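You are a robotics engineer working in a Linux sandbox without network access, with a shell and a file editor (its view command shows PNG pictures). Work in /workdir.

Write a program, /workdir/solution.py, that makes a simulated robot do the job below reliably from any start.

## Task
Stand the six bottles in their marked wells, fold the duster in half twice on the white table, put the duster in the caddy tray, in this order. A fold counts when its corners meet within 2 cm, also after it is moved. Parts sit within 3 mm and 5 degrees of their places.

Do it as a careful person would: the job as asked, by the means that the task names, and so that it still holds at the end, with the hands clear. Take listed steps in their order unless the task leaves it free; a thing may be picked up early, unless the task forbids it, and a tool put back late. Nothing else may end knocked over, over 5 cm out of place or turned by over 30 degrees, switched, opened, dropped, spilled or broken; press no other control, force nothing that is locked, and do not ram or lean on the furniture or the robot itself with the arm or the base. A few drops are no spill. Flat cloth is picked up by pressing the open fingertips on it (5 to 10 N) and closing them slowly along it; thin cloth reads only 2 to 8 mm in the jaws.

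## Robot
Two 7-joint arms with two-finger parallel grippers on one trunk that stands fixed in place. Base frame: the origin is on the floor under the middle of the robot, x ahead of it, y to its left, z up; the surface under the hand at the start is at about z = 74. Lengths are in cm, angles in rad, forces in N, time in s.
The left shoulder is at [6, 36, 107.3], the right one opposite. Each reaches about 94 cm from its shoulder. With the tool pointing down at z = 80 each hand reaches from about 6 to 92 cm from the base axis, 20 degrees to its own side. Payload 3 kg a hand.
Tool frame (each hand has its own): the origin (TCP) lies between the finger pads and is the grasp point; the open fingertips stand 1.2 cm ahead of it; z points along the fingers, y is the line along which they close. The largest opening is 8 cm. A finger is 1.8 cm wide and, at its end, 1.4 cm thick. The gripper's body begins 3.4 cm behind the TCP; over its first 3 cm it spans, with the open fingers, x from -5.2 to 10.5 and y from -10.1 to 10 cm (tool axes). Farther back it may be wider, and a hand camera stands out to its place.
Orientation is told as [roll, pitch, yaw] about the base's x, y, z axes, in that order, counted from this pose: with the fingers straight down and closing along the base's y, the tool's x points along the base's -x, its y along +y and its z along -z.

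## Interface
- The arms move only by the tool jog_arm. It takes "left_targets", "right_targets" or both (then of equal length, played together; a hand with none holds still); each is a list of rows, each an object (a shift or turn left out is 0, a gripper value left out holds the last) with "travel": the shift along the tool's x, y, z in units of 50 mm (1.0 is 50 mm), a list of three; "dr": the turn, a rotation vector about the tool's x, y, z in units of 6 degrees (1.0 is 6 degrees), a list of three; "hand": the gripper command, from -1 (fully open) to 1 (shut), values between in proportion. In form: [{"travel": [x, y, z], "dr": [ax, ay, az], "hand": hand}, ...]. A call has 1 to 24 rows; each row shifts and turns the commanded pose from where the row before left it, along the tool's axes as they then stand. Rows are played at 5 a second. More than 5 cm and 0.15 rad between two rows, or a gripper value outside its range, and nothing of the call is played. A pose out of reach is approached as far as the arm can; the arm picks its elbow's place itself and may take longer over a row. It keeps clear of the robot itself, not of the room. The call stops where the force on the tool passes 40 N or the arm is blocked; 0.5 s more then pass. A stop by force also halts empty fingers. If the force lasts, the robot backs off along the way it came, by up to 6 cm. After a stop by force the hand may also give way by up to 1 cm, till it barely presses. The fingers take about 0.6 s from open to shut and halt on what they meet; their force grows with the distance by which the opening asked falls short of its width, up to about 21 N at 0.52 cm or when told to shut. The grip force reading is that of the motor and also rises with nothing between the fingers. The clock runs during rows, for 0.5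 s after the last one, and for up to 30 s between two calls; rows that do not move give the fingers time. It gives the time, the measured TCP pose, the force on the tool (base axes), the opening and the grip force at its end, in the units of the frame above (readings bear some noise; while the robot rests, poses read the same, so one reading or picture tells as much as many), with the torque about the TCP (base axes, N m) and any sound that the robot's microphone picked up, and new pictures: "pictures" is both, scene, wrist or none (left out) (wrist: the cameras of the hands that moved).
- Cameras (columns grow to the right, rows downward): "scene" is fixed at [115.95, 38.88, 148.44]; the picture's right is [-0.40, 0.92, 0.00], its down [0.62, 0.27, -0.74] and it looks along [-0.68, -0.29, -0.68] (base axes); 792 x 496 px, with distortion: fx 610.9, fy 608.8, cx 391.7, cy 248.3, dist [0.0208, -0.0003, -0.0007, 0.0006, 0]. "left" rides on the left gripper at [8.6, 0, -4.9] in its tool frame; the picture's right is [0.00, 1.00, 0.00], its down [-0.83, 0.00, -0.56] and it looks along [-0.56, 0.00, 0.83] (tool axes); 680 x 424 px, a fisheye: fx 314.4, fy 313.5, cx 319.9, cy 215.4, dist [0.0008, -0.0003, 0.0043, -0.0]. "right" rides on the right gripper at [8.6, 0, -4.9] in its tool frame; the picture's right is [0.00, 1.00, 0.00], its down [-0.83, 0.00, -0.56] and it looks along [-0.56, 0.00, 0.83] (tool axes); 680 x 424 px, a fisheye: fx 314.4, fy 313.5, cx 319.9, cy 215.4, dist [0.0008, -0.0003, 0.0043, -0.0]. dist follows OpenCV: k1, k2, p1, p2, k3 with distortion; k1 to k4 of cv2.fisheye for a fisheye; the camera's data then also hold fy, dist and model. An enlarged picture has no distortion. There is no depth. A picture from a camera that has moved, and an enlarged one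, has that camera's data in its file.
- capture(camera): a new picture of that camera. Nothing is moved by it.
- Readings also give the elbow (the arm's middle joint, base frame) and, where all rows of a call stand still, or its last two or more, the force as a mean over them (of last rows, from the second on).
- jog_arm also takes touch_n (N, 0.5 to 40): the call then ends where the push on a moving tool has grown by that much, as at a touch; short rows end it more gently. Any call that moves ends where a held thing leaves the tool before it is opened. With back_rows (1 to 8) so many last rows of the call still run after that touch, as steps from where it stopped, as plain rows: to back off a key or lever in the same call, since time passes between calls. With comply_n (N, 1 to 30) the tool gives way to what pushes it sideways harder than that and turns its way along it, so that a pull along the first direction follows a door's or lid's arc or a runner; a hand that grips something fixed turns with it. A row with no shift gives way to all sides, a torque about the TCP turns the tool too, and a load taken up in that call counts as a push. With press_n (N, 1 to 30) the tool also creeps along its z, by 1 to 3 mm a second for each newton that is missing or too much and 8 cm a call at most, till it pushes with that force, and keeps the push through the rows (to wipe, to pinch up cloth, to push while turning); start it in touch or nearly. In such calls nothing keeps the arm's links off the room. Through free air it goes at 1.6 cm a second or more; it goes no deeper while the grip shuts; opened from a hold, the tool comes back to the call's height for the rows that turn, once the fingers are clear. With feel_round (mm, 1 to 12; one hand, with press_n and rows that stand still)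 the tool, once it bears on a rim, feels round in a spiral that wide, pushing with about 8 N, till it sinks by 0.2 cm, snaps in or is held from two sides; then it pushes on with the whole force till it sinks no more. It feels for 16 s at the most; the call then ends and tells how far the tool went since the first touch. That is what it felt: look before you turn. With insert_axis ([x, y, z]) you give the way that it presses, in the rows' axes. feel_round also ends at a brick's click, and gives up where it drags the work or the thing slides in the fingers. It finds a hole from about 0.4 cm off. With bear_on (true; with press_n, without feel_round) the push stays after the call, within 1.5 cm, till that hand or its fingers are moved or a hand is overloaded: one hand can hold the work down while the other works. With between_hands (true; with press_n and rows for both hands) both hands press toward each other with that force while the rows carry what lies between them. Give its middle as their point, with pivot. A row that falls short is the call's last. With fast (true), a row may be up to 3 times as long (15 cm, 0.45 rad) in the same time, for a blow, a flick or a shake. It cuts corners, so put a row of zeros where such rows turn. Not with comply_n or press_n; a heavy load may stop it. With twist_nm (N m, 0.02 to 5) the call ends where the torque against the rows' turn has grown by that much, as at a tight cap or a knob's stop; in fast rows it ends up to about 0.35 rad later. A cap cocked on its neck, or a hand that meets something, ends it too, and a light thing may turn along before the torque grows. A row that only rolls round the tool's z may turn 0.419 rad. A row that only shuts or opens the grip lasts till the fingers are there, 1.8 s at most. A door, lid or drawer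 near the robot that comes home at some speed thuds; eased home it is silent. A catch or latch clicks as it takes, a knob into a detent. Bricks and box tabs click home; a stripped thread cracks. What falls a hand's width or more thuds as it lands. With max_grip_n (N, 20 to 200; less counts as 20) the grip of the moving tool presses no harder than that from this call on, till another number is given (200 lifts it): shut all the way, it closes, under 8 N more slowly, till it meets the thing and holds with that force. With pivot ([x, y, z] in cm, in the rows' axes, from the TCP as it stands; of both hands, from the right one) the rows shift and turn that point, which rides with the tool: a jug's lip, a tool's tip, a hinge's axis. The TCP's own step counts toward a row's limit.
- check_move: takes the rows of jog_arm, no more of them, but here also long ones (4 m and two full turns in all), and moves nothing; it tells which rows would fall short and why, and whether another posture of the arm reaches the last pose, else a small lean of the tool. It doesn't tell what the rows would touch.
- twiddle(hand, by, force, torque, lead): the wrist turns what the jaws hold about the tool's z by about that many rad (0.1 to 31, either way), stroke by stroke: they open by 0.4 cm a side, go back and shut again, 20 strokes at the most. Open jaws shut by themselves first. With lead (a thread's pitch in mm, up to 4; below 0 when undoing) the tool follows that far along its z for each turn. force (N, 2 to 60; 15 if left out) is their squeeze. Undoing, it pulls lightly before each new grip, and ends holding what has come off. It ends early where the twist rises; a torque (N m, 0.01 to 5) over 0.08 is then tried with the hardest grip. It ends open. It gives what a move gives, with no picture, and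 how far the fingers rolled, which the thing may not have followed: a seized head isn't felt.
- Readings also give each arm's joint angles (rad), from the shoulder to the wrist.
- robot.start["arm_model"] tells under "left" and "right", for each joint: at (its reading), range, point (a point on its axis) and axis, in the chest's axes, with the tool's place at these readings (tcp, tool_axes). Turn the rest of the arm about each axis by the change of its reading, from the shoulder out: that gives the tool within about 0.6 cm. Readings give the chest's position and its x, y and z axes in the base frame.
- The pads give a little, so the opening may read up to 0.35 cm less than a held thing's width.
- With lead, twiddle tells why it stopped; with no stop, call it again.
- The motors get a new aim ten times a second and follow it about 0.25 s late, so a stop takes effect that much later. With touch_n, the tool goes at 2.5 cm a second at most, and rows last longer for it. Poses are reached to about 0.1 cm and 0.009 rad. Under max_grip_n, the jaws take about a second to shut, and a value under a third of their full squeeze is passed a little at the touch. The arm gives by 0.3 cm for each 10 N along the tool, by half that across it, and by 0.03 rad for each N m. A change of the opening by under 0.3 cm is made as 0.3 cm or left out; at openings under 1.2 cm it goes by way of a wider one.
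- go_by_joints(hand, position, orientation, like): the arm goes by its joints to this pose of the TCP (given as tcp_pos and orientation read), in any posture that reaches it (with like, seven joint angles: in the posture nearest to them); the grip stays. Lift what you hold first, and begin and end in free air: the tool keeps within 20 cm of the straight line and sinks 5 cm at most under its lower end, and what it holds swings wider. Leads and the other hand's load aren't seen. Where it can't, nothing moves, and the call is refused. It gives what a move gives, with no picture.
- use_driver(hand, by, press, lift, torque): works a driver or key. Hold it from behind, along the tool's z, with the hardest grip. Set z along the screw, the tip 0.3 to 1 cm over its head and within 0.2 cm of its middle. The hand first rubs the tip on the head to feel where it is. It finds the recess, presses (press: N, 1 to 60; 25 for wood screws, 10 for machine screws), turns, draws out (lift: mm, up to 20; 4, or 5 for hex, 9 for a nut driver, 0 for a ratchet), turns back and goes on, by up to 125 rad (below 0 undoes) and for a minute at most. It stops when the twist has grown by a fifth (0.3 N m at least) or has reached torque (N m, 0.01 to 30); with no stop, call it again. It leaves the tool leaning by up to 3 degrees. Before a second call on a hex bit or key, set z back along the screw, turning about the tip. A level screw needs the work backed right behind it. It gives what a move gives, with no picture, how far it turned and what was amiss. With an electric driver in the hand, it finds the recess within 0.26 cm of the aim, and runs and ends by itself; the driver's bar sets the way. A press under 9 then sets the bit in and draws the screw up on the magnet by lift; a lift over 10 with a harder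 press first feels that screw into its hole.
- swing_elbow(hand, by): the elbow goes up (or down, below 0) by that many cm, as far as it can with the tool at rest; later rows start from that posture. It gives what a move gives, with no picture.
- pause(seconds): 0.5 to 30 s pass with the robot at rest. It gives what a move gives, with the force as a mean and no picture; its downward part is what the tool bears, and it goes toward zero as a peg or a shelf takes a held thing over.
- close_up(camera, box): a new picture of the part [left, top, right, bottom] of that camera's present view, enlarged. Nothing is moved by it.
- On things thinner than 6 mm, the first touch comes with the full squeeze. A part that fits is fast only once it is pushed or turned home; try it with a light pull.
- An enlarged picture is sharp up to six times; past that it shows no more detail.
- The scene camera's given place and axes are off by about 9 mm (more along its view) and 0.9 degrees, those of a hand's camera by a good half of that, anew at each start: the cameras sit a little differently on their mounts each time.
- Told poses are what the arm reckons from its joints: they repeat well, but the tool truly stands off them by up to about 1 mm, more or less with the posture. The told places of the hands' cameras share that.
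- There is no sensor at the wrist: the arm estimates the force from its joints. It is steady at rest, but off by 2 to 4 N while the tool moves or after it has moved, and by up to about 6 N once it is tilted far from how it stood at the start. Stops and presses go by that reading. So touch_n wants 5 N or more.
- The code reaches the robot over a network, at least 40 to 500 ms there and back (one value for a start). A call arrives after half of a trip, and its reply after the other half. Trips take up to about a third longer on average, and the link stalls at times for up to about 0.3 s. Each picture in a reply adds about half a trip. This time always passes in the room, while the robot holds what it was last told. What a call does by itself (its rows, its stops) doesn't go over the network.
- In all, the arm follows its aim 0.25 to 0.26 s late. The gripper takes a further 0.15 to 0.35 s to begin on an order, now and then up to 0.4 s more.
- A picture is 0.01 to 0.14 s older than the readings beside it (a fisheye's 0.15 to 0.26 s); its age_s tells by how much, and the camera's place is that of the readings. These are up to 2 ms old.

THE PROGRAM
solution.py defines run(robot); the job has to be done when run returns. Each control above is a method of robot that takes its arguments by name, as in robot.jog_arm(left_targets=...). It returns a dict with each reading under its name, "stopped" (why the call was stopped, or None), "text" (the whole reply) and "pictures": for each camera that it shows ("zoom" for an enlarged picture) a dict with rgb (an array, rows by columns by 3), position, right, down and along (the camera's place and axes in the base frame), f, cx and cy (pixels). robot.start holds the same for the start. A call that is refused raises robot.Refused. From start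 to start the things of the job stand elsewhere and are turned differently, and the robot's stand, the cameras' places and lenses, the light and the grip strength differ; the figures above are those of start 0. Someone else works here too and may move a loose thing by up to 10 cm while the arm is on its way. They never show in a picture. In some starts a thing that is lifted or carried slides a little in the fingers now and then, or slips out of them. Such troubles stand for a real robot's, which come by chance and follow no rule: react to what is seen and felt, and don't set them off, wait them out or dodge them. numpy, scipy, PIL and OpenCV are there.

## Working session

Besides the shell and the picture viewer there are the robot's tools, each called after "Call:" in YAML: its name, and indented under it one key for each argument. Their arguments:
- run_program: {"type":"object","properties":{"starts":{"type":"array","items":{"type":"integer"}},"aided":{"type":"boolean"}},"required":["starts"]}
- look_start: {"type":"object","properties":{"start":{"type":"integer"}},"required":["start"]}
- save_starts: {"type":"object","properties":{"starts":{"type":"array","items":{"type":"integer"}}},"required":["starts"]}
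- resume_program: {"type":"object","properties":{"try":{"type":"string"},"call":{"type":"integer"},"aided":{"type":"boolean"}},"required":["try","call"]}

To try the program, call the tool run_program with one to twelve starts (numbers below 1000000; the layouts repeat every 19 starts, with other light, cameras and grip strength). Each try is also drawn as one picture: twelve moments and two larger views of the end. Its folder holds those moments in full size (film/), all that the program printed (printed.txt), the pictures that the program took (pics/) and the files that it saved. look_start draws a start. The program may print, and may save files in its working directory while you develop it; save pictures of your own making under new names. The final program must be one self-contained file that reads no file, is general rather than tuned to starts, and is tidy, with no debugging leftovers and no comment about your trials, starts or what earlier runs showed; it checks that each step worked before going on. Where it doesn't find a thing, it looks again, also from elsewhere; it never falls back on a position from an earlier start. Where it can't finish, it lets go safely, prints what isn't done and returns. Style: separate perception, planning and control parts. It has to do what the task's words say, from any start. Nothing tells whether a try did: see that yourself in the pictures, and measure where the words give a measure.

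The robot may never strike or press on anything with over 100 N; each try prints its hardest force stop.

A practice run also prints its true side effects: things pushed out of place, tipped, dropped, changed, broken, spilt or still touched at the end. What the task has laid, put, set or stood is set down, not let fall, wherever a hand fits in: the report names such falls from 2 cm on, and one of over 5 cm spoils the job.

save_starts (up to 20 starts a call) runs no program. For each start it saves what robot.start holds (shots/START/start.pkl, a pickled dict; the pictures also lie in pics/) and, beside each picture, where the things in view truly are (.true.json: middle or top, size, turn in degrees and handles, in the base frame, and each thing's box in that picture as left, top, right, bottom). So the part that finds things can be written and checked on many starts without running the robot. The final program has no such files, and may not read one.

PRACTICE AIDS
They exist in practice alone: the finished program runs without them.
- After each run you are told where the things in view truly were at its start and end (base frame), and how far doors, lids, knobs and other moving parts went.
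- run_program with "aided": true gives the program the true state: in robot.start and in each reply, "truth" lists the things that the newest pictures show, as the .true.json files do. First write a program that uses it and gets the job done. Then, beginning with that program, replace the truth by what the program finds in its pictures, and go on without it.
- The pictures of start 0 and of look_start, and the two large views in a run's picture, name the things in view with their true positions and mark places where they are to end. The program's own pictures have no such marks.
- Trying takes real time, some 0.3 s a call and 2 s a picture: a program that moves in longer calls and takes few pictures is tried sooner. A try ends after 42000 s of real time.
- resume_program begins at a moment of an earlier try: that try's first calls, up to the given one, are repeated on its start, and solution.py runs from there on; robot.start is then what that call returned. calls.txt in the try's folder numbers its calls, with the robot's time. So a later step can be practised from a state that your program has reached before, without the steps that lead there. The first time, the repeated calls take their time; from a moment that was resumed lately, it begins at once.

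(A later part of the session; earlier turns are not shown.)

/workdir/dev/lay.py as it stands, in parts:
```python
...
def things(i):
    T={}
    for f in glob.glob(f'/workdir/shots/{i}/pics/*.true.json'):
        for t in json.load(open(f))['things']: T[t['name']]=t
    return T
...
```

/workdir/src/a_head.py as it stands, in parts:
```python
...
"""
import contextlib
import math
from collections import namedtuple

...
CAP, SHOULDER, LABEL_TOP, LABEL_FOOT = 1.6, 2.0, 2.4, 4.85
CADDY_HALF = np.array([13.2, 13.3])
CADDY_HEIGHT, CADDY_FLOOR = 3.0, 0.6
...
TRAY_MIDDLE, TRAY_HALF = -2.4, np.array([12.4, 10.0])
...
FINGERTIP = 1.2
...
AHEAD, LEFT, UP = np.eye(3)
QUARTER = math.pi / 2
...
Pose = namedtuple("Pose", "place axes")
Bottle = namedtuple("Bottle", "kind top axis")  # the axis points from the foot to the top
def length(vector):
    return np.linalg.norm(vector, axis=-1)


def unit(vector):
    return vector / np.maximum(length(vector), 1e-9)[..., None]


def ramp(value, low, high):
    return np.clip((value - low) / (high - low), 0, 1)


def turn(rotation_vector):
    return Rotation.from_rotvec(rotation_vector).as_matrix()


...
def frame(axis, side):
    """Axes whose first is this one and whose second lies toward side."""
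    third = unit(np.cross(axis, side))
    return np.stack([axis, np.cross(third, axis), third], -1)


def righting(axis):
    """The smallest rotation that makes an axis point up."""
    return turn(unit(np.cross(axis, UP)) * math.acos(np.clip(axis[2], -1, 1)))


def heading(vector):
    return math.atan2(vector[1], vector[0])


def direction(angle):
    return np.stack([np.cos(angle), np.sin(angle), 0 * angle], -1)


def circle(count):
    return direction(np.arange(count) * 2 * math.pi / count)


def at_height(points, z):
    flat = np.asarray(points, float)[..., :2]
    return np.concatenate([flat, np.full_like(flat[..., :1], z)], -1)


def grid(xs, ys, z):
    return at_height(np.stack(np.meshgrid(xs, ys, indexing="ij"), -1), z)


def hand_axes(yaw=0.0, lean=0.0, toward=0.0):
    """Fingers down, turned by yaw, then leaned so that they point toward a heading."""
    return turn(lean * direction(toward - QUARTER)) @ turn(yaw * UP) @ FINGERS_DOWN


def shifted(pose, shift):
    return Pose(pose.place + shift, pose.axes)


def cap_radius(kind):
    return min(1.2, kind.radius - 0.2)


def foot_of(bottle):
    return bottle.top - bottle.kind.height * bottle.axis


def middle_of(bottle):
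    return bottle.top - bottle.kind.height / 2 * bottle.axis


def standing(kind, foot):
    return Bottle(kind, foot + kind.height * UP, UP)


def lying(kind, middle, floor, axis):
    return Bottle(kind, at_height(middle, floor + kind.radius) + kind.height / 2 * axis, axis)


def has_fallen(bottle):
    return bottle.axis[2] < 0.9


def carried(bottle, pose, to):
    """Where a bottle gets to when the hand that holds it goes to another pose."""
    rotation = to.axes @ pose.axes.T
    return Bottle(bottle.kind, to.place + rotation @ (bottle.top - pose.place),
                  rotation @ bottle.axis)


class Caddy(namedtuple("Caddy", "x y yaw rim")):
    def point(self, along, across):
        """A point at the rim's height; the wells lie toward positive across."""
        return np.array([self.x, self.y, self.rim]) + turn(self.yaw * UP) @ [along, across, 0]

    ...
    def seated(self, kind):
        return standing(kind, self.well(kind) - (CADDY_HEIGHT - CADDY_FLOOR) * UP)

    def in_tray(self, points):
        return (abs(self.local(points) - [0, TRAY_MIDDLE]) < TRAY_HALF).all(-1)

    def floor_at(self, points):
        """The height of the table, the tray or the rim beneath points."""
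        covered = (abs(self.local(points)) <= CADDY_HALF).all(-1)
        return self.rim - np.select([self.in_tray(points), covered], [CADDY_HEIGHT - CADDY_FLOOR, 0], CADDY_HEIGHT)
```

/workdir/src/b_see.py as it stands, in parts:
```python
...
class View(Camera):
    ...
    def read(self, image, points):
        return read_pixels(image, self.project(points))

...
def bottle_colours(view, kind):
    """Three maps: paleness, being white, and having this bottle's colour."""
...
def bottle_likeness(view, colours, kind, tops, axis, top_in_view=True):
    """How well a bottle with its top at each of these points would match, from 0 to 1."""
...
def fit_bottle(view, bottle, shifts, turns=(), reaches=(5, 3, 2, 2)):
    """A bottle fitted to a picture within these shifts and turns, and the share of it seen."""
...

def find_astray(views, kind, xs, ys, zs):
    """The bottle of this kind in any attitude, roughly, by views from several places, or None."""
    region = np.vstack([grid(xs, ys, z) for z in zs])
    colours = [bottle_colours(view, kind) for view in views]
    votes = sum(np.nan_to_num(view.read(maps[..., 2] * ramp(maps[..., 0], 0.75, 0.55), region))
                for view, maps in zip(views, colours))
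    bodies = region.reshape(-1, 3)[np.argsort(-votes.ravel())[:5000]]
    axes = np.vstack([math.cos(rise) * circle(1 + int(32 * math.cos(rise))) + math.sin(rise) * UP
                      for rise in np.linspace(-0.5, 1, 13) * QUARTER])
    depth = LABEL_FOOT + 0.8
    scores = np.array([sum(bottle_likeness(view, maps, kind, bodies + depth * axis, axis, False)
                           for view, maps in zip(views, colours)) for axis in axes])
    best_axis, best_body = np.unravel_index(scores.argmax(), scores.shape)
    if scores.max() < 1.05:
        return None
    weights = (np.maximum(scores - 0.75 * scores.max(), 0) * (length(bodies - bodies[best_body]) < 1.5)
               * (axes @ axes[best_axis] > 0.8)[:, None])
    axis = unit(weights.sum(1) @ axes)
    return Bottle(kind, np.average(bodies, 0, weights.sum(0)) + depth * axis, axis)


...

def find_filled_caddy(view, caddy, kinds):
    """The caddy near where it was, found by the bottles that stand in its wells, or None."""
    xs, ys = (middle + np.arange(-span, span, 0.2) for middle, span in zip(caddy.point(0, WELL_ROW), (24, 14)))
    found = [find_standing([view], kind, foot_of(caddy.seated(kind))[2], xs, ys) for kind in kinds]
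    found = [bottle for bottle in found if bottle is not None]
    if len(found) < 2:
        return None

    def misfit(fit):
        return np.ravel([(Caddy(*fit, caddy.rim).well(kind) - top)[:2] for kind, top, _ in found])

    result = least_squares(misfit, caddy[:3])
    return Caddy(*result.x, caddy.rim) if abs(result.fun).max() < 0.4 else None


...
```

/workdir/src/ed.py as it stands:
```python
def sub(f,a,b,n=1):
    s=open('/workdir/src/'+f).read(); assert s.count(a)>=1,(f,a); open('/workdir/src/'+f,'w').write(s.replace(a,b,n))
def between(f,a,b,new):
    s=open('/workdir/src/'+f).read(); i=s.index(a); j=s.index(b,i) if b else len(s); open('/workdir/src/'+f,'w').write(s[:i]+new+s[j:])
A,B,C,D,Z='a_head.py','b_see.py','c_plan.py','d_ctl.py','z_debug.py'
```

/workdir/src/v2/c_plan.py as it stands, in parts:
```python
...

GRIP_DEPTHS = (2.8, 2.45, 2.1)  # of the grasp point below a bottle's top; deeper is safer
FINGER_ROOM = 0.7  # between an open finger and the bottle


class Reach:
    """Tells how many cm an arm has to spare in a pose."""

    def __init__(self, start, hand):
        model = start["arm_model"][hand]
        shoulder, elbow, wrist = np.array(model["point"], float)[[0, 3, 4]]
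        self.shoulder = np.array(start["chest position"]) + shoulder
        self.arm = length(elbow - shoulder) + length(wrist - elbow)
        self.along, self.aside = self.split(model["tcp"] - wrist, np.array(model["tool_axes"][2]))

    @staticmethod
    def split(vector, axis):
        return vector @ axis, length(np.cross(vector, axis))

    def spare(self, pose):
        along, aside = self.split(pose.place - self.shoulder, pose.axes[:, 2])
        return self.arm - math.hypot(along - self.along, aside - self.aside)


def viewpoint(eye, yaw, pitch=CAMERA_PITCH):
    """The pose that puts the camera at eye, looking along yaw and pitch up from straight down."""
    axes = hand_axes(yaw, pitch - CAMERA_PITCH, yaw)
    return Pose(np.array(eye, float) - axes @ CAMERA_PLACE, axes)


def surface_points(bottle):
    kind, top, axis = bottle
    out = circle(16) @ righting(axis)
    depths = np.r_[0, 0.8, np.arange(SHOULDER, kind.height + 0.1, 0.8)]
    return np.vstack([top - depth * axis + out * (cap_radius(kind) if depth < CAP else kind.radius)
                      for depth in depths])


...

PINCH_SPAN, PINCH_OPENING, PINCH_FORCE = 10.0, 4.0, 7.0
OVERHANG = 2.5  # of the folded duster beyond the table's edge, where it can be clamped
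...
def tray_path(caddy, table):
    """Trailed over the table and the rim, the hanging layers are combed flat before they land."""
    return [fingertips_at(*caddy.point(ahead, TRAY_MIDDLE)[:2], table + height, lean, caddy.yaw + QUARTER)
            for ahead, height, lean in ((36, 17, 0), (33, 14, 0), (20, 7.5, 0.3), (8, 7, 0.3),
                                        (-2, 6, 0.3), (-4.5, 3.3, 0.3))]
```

```bash
cd /workdir/src && cat > e2.py <<'E'
from ed import *
between(B,'def find_astray','def find_filled_caddy','''def fit_in_views(views, bottle):
    """A roughly known bottle fitted to one view after the other, or None if none bears it out."""
    best = 0
    for view in 2 * views:
        toward, right, up = frame(unit(bottle.top - view.place), bottle.axis).T
        _, nod, roll = frame(bottle.axis, toward).T
        fit, seen = fit_bottle(view, bottle, [0.1 * toward, 0.5 * right, 0.5 * up],
                               [0.15 * nod, 0.05 * roll], (6, 4, 2, 2))
        if seen > 0.6:
            bottle, best = fit, max(best, seen)
    return bottle if best > 0.7 else None


def find_astray(views, kind, xs, ys, zs):
    """The bottle of this kind in any attitude, by views from several places, or None."""
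    region = np.vstack([grid(xs, ys, z) for z in zs])
    colours = [bottle_colours(view, kind) for view in views]
    votes = sum(np.nan_to_num(view.read(maps[..., 2] * ramp(maps[..., 0], 0.75, 0.55), region))
                for view, maps in zip(views, colours))
    bodies, depth = region.reshape(-1, 3)[np.argsort(-votes.ravel())[:8000]], LABEL_FOOT + 0.8
    axes = np.vstack([math.cos(rise) * circle(1 + int(32 * math.cos(rise))) + math.sin(rise) * UP
                      for rise in np.linspace(-0.5, 1, 13) * QUARTER])
    scores = np.array([sum(bottle_likeness(view, maps, kind, bodies + depth * axis, axis, False)
                           for view, maps in zip(views, colours)) for axis in axes])
    for _ in range(6):
        if scores.max() < 1.05:
            break
        best_axis, best_body = np.unravel_index(scores.argmax(), scores.shape)
        alike = (length(bodies - bodies[best_body]) < 1.5) & (axes @ axes[best_axis] > 0.8)[:, None]
        weights = np.maximum(scores - 0.75 * scores.max(), 0) * alike
        axis = unit(weights.sum(1) @ axes)
        bottle = fit_in_views(views, Bottle(kind, np.average(bodies, 0, weights.sum(0)) + depth * axis, axis))
        if bottle is not None:
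            return bottle
        scores[alike] = 0
    return None


def settled(views, bottle, caddy):
    """A bottle made more exact, if it stands or lies flat on the table or the caddy."""
    kind, middle = bottle.kind, middle_of(bottle)
    floors = caddy.rim - np.array([CADDY_HEIGHT, CADDY_HEIGHT - CADDY_FLOOR, 0])
    if not has_fallen(bottle):
        floor = floors[abs(floors - foot_of(bottle)[2]).argmin()]
        guess, turns = standing(kind, at_height(bottle.top - SHOULDER * bottle.axis, floor)), []
    else:
        floor = floors[abs(floors + kind.radius - middle[2]).argmin()]
        guess, turns = lying(kind, middle, floor, unit(at_height(bottle.axis, 0))), [0.1 * UP]
        if abs(bottle.axis[2]) > 0.17 or abs(middle[2] - floor - kind.radius) > 0.6:
            return bottle
    fits = [fit_bottle(view, guess, [AHEAD, LEFT], turns, (8, 5, 3, 2, 2)) for view in views]
    fit, seen = max(fits, key=lambda pair: pair[1])
    return fit if seen > 0.6 else guess


''')
# ---- planning
between(C,'GRIP_DEPTHS =','def viewpoint','''GRIP_DEPTHS = (2.8, 2.45, 2.1)  # of the grasp point below a bottle's top; deeper is safer
SEAT_TILTS = (0.0, -0.15, -0.3)  # tilted back, the hand gets nearer to its shoulder
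FINGER_ROOM = 0.7  # between an open finger and the bottle

Grasp = namedtuple("Grasp", "cost pose opening")


class Reach:
    """Tells how near an arm is to being stretched or doubled up in a pose."""

    def __init__(self, start, hand):
        model = start["arm_model"][hand]
        shoulder, elbow, wrist = np.array(model["point"], float)[[0, 3, 4]]
        self.shoulder = np.array(start["chest position"]) + shoulder
        self.longest = length(elbow - shoulder) + length(wrist - elbow)
        bend = (model["range"][3][1] - model["at"][3]) * np.array(model["axis"][3])
        self.shortest = length(elbow - shoulder + turn(bend) @ (wrist - elbow))
        self.along, self.aside, _ = (model["tcp"] - wrist) @ frame(np.array(model["tool_axes"][2]), model["tcp"] - wrist)

    def wrist(self, pose):
        return pose.place - frame(pose.axes[:, 2], pose.place - self.shoulder) @ [self.along, self.aside, 0]

    def strain(self, pose):
        """A cost that is zero in easy reach, also for the way up from the pose."""
        wrist = self.wrist(pose) - self.shoulder
        spare, slack = self.longest - length(wrist), length(wrist[:2]) - self.shortest
        return math.inf if spare < 0.3 else 4 * max(1.2 - spare, 0) + np.clip(1 - slack, 0, 5)


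''')
between(C,'def surface_points','PINCH_SPAN','''def tilted_hand(place, yaw, tilt):
    """A pose in which the fingers close level and point ahead of straight down by tilt."""
    return Pose(place, hand_axes(yaw, tilt, yaw))


def above_floor(pose, floor):
    """The pose, raised if need be till the fingertips clear a height."""
    sag = FINGERTIP * -pose.axes[2, 2] + 0.9 * abs(pose.axes[2, 0])
    return shifted(pose, max(floor + sag - pose.place[2], 0) * UP)


def opening_for(kind, skew=0.0):
    return min(8, 2 * (kind.radius + FINGER_ROOM) / math.cos(skew) + 1.8 * abs(math.tan(skew)))


def surface_points(bottle):
    kind, top, axis = bottle
    out = circle(16) @ righting(axis)
    depths = np.r_[0, 0.8, np.linspace(SHOULDER, kind.height, 9)]
    return np.vstack([top - depth * axis + out * (cap_radius(kind) if depth < CAP else kind.radius)
                      for depth in depths] + [foot_of(bottle)])


def caddy_points(caddy):
    along, across = (np.linspace(-half, half, 45) for half in CADDY_HALF - 0.01)
    top = grid(along, across, 0).reshape(-1, 3) @ turn(caddy.yaw * UP).T + caddy.point(0, 0)
    top[:, 2] = caddy.floor_at(top)
    return np.vstack([top - depth * UP for depth in (0, 1, 2)])


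def hand_clearance(pose, opening, points):
    """The least distance from these points to the fingers and the gripper's body."""
    local = (points - pose.place) @ pose.axes
    local[:, 1] = abs(local[:, 1])
    pad = opening / 2
    boxes = (([-0.9, pad, -0.8], [0.9, pad + 1.5, FINGERTIP]),
             ([-1.1, pad, -3.4], [1.1, pad + 2.7, -0.8]),
             ([-5.2, 0, -25], [10.5, 10.1, -3.4]))
    return min(length(local - np.clip(local, low, high)).min(initial=9) for low, high in boxes)


class Planner:
    """Plans what the left hand does with one bottle among the others, the caddy and the table."""

    def __init__(self, reach, caddy, edge, others):
        self.reach, self.caddy, self.edge = reach, caddy, edge
        self.table = caddy.rim - CADDY_HEIGHT
        self.things = np.vstack([caddy_points(caddy), *map(surface_points, others)])
        top = grid(np.arange(15, 105, 0.7), edge - np.arange(0, 45, 0.7), self.table - 0.3)
        self.points = np.vstack([self.things, top.reshape(-1, 3)])

    def clearance(self, pose, opening, bottle=None):
        points = self.points if bottle is None else np.vstack([self.points, surface_points(bottle)])
        wrist = length(points - self.reach.wrist(pose)).min() - 7
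        return min(wrist, hand_clearance(pose, opening, points[length(points - pose.place) < 20]))

    def cost(self, pose, opening, bottle=None):
        """Zero for a pose that is clear and in easy reach, infinite for one that won't do."""
        strain = self.reach.strain(pose)
        room = self.clearance(pose, opening, bottle) if strain < math.inf else 0
        return strain + 4 * max(0.55 - room, 0) if room > 0.2 else math.inf

    def standing_grasp(self, bottle):
        """The best grasp of a standing bottle, and whether it also serves to seat it."""
        kind, opening = bottle.kind, opening_for(bottle.kind)
        seats = {(depth, tilt): 2 * (GRIP_DEPTHS[0] - depth) - 2 * tilt + self.cost(
                     tilted_hand(self.caddy.seated(kind).top - depth * UP, self.caddy.yaw, tilt), opening)
                 for depth in GRIP_DEPTHS for tilt in SEAT_TILTS}
        outward = heading(bottle.top - self.reach.shoulder)
        ways = [(seat + 0.3 * abs(yaw), depth, yaw, tilt, True) for (depth, tilt), seat in seats.items()
                for yaw in np.radians(np.arange(-120, 61, 15))]
        leans = [(yaw, 0.0) for yaw in np.radians(np.arange(-120, 61, 30))]
        leans += [way for lean in (0.3, 0.45, 0.6, 0.75) for way in ((outward, lean), (outward - math.pi, -lean))]
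        ways += [(min(seats.values()) + 3 + 3 * abs(tilt) + 0.3 * abs(yaw) - depth + GRIP_DEPTHS[0],
                  depth, yaw, tilt, False) for depth in GRIP_DEPTHS for yaw, tilt in leans]
        best, seats_it = Grasp(math.inf, None, opening), False
        for cost, depth, yaw, tilt, direct in sorted(ways):
            if cost >= best.cost:
                break
            pose = tilted_hand(bottle.top - depth * UP, yaw, tilt)
            cost += self.cost(pose, opening, bottle)
            if cost < best.cost:
                best, seats_it = Grasp(cost, pose, opening), direct
        return best, seats_it

    def fallen_grasps(self, bottle):
        """Grasps of a fallen bottle, the best first: from the cap's side it can be stood up at once."""
        kind, top, axis = bottle
        floor, grasps = self.caddy.floor_at(middle_of(bottle)) + 0.3, []
        for depth, skew, flip, tilt in itertools.product(
                (GRIP_DEPTHS[0], kind.height / 2, kind.height - 1.8), (0, 0.3, -0.3, 0.6, -0.6),
                (0, math.pi), np.arange(-6, 7) * 0.15):
            pose = above_floor(tilted_hand(top - depth * axis, heading(-axis) + flip + skew, tilt), floor)
            handy = depth == GRIP_DEPTHS[0] and not flip and tilt > 0.25
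            cost = self.cost(pose, opening_for(kind, skew), bottle) + 3 * abs(skew) + abs(tilt) + 1.5 * (not handy)
            if cost < math.inf:
                grasps.append(Grasp(cost, pose, opening_for(kind, skew)))
        return sorted(grasps, key=lambda grasp: grasp.cost)

    def pushes(self, bottle):
        """Where the shut fingers begin and end a push of a fallen bottle toward open space."""
        middle, pushes = middle_of(bottle), []
        home = self.caddy.point(0, TRAY_MIDDLE - 4) if self.caddy.in_tray(middle) else [72, self.edge - 9]
        way = unit(at_height(home, 0) - at_height(middle, 0))
        rear = ((surface_points(bottle) - middle) @ -way).max()
        for aside, yaw, tilt in itertools.product((0, 0.5, -0.5), heading(way) + np.arange(8) * QUARTER / 2,
                                                  np.arange(-6, 7) * 0.15):
            for behind in rear + np.array([1.5, 2.5, 3.5]):
                place = at_height(middle - behind * way + aside * np.cross(UP, way), 0)
                begin = above_floor(tilted_hand(place, yaw, tilt), self.caddy.floor_at(place) + 0.9)
                end = shifted(begin, (behind - rear + 4) * way)
                cost = self.cost(begin, 0, bottle)
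                if cost < math.inf:
                    pushes.append((cost + self.cost(end, 0) + abs(tilt) + abs(aside), begin, end))
                    break
        return [(begin, end) for cost, begin, end in sorted(pushes, key=lambda push: push[0]) if cost < math.inf]

    def setting_aside(self, bottle, hand):
        """The cost of the best way to set a held bottle down in the open, its goal and the hand's yaw."""
        kind, options = bottle.kind, []
        spots = grid(np.arange(36, 79, 2), self.edge - np.array([6.5, 8.5]), self.table).reshape(-1, 3)
        crowding = 13 - length(spots[:, None, :2] - self.things[:, :2]).min(1, initial=13)
        costs = 0.15 * crowding + 0.02 * abs(spots[:, 0] - 68) + 0.1 * (self.edge - 6.5 - spots[:, 1])
        leaned = bottle.axis[2] != 0 and has_fallen(bottle)
        for index in costs.argsort()[:6]:
            spot = spots[index]
            goals = [(standing(kind, spot), yaw, 3 * leaned + cost)
                     for yaw, cost in ((closing_yaw(hand), has_fallen(bottle) * 9), (QUARTER, 0.5), (-QUARTER, 0.5))]
            goals += [(lying(kind, spot - 1.5 * LEFT, self.table, side * LEFT), yaw, 2 + 2 * crowding[index])
                      for side in (1, -1) for yaw in (QUARTER, -QUARTER)]
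            for goal, yaw, cost in goals:
                pose = placing(bottle, hand, goal, yaw)
                awkward = pose.axes[2, 2] > -0.2 or pose.axes[1, 2] > 0.4
                cost += costs[index] + min(self.cost(pose, opening_for(kind)), 20) + 40 * awkward
                options.append((cost, goal, yaw))
        return min(options, key=lambda option: option[0])


def closing_yaw(hand):
    return heading(hand.axes[:, 1]) - QUARTER


def placing(bottle, hand, goal, yaw):
    """The pose that brings a held bottle to a goal, with the hand at this yaw."""
    axes = frame(goal.axis, direction(yaw + QUARTER)) @ frame(bottle.axis, hand.axes[:, 1]).T @ hand.axes
    return Pose(goal.top - carried(bottle, hand, Pose(np.zeros(3), axes)).top, axes)


def gripped(bottle, hand):
    """A fallen bottle as the closing fingers turn and centre it."""
    closing = hand.axes[:, 1]
    axis = unit(bottle.axis - (bottle.axis @ closing) * closing)
    depth = (bottle.top - hand.place) @ bottle.axis
    grasped = bottle.top - depth * bottle.axis
    return Bottle(bottle.kind, grasped - ((grasped - hand.place) @ closing) * closing + depth * axis, axis)


''')
sub(C,'((36, 17, 0), (33, 14, 0),','((36, 17, 0.3), (33, 14, 0.3),')
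sub(A,'import contextlib\n','import contextlib\nimport itertools\n')
E
python e2.py
```

```text
(no output)
```

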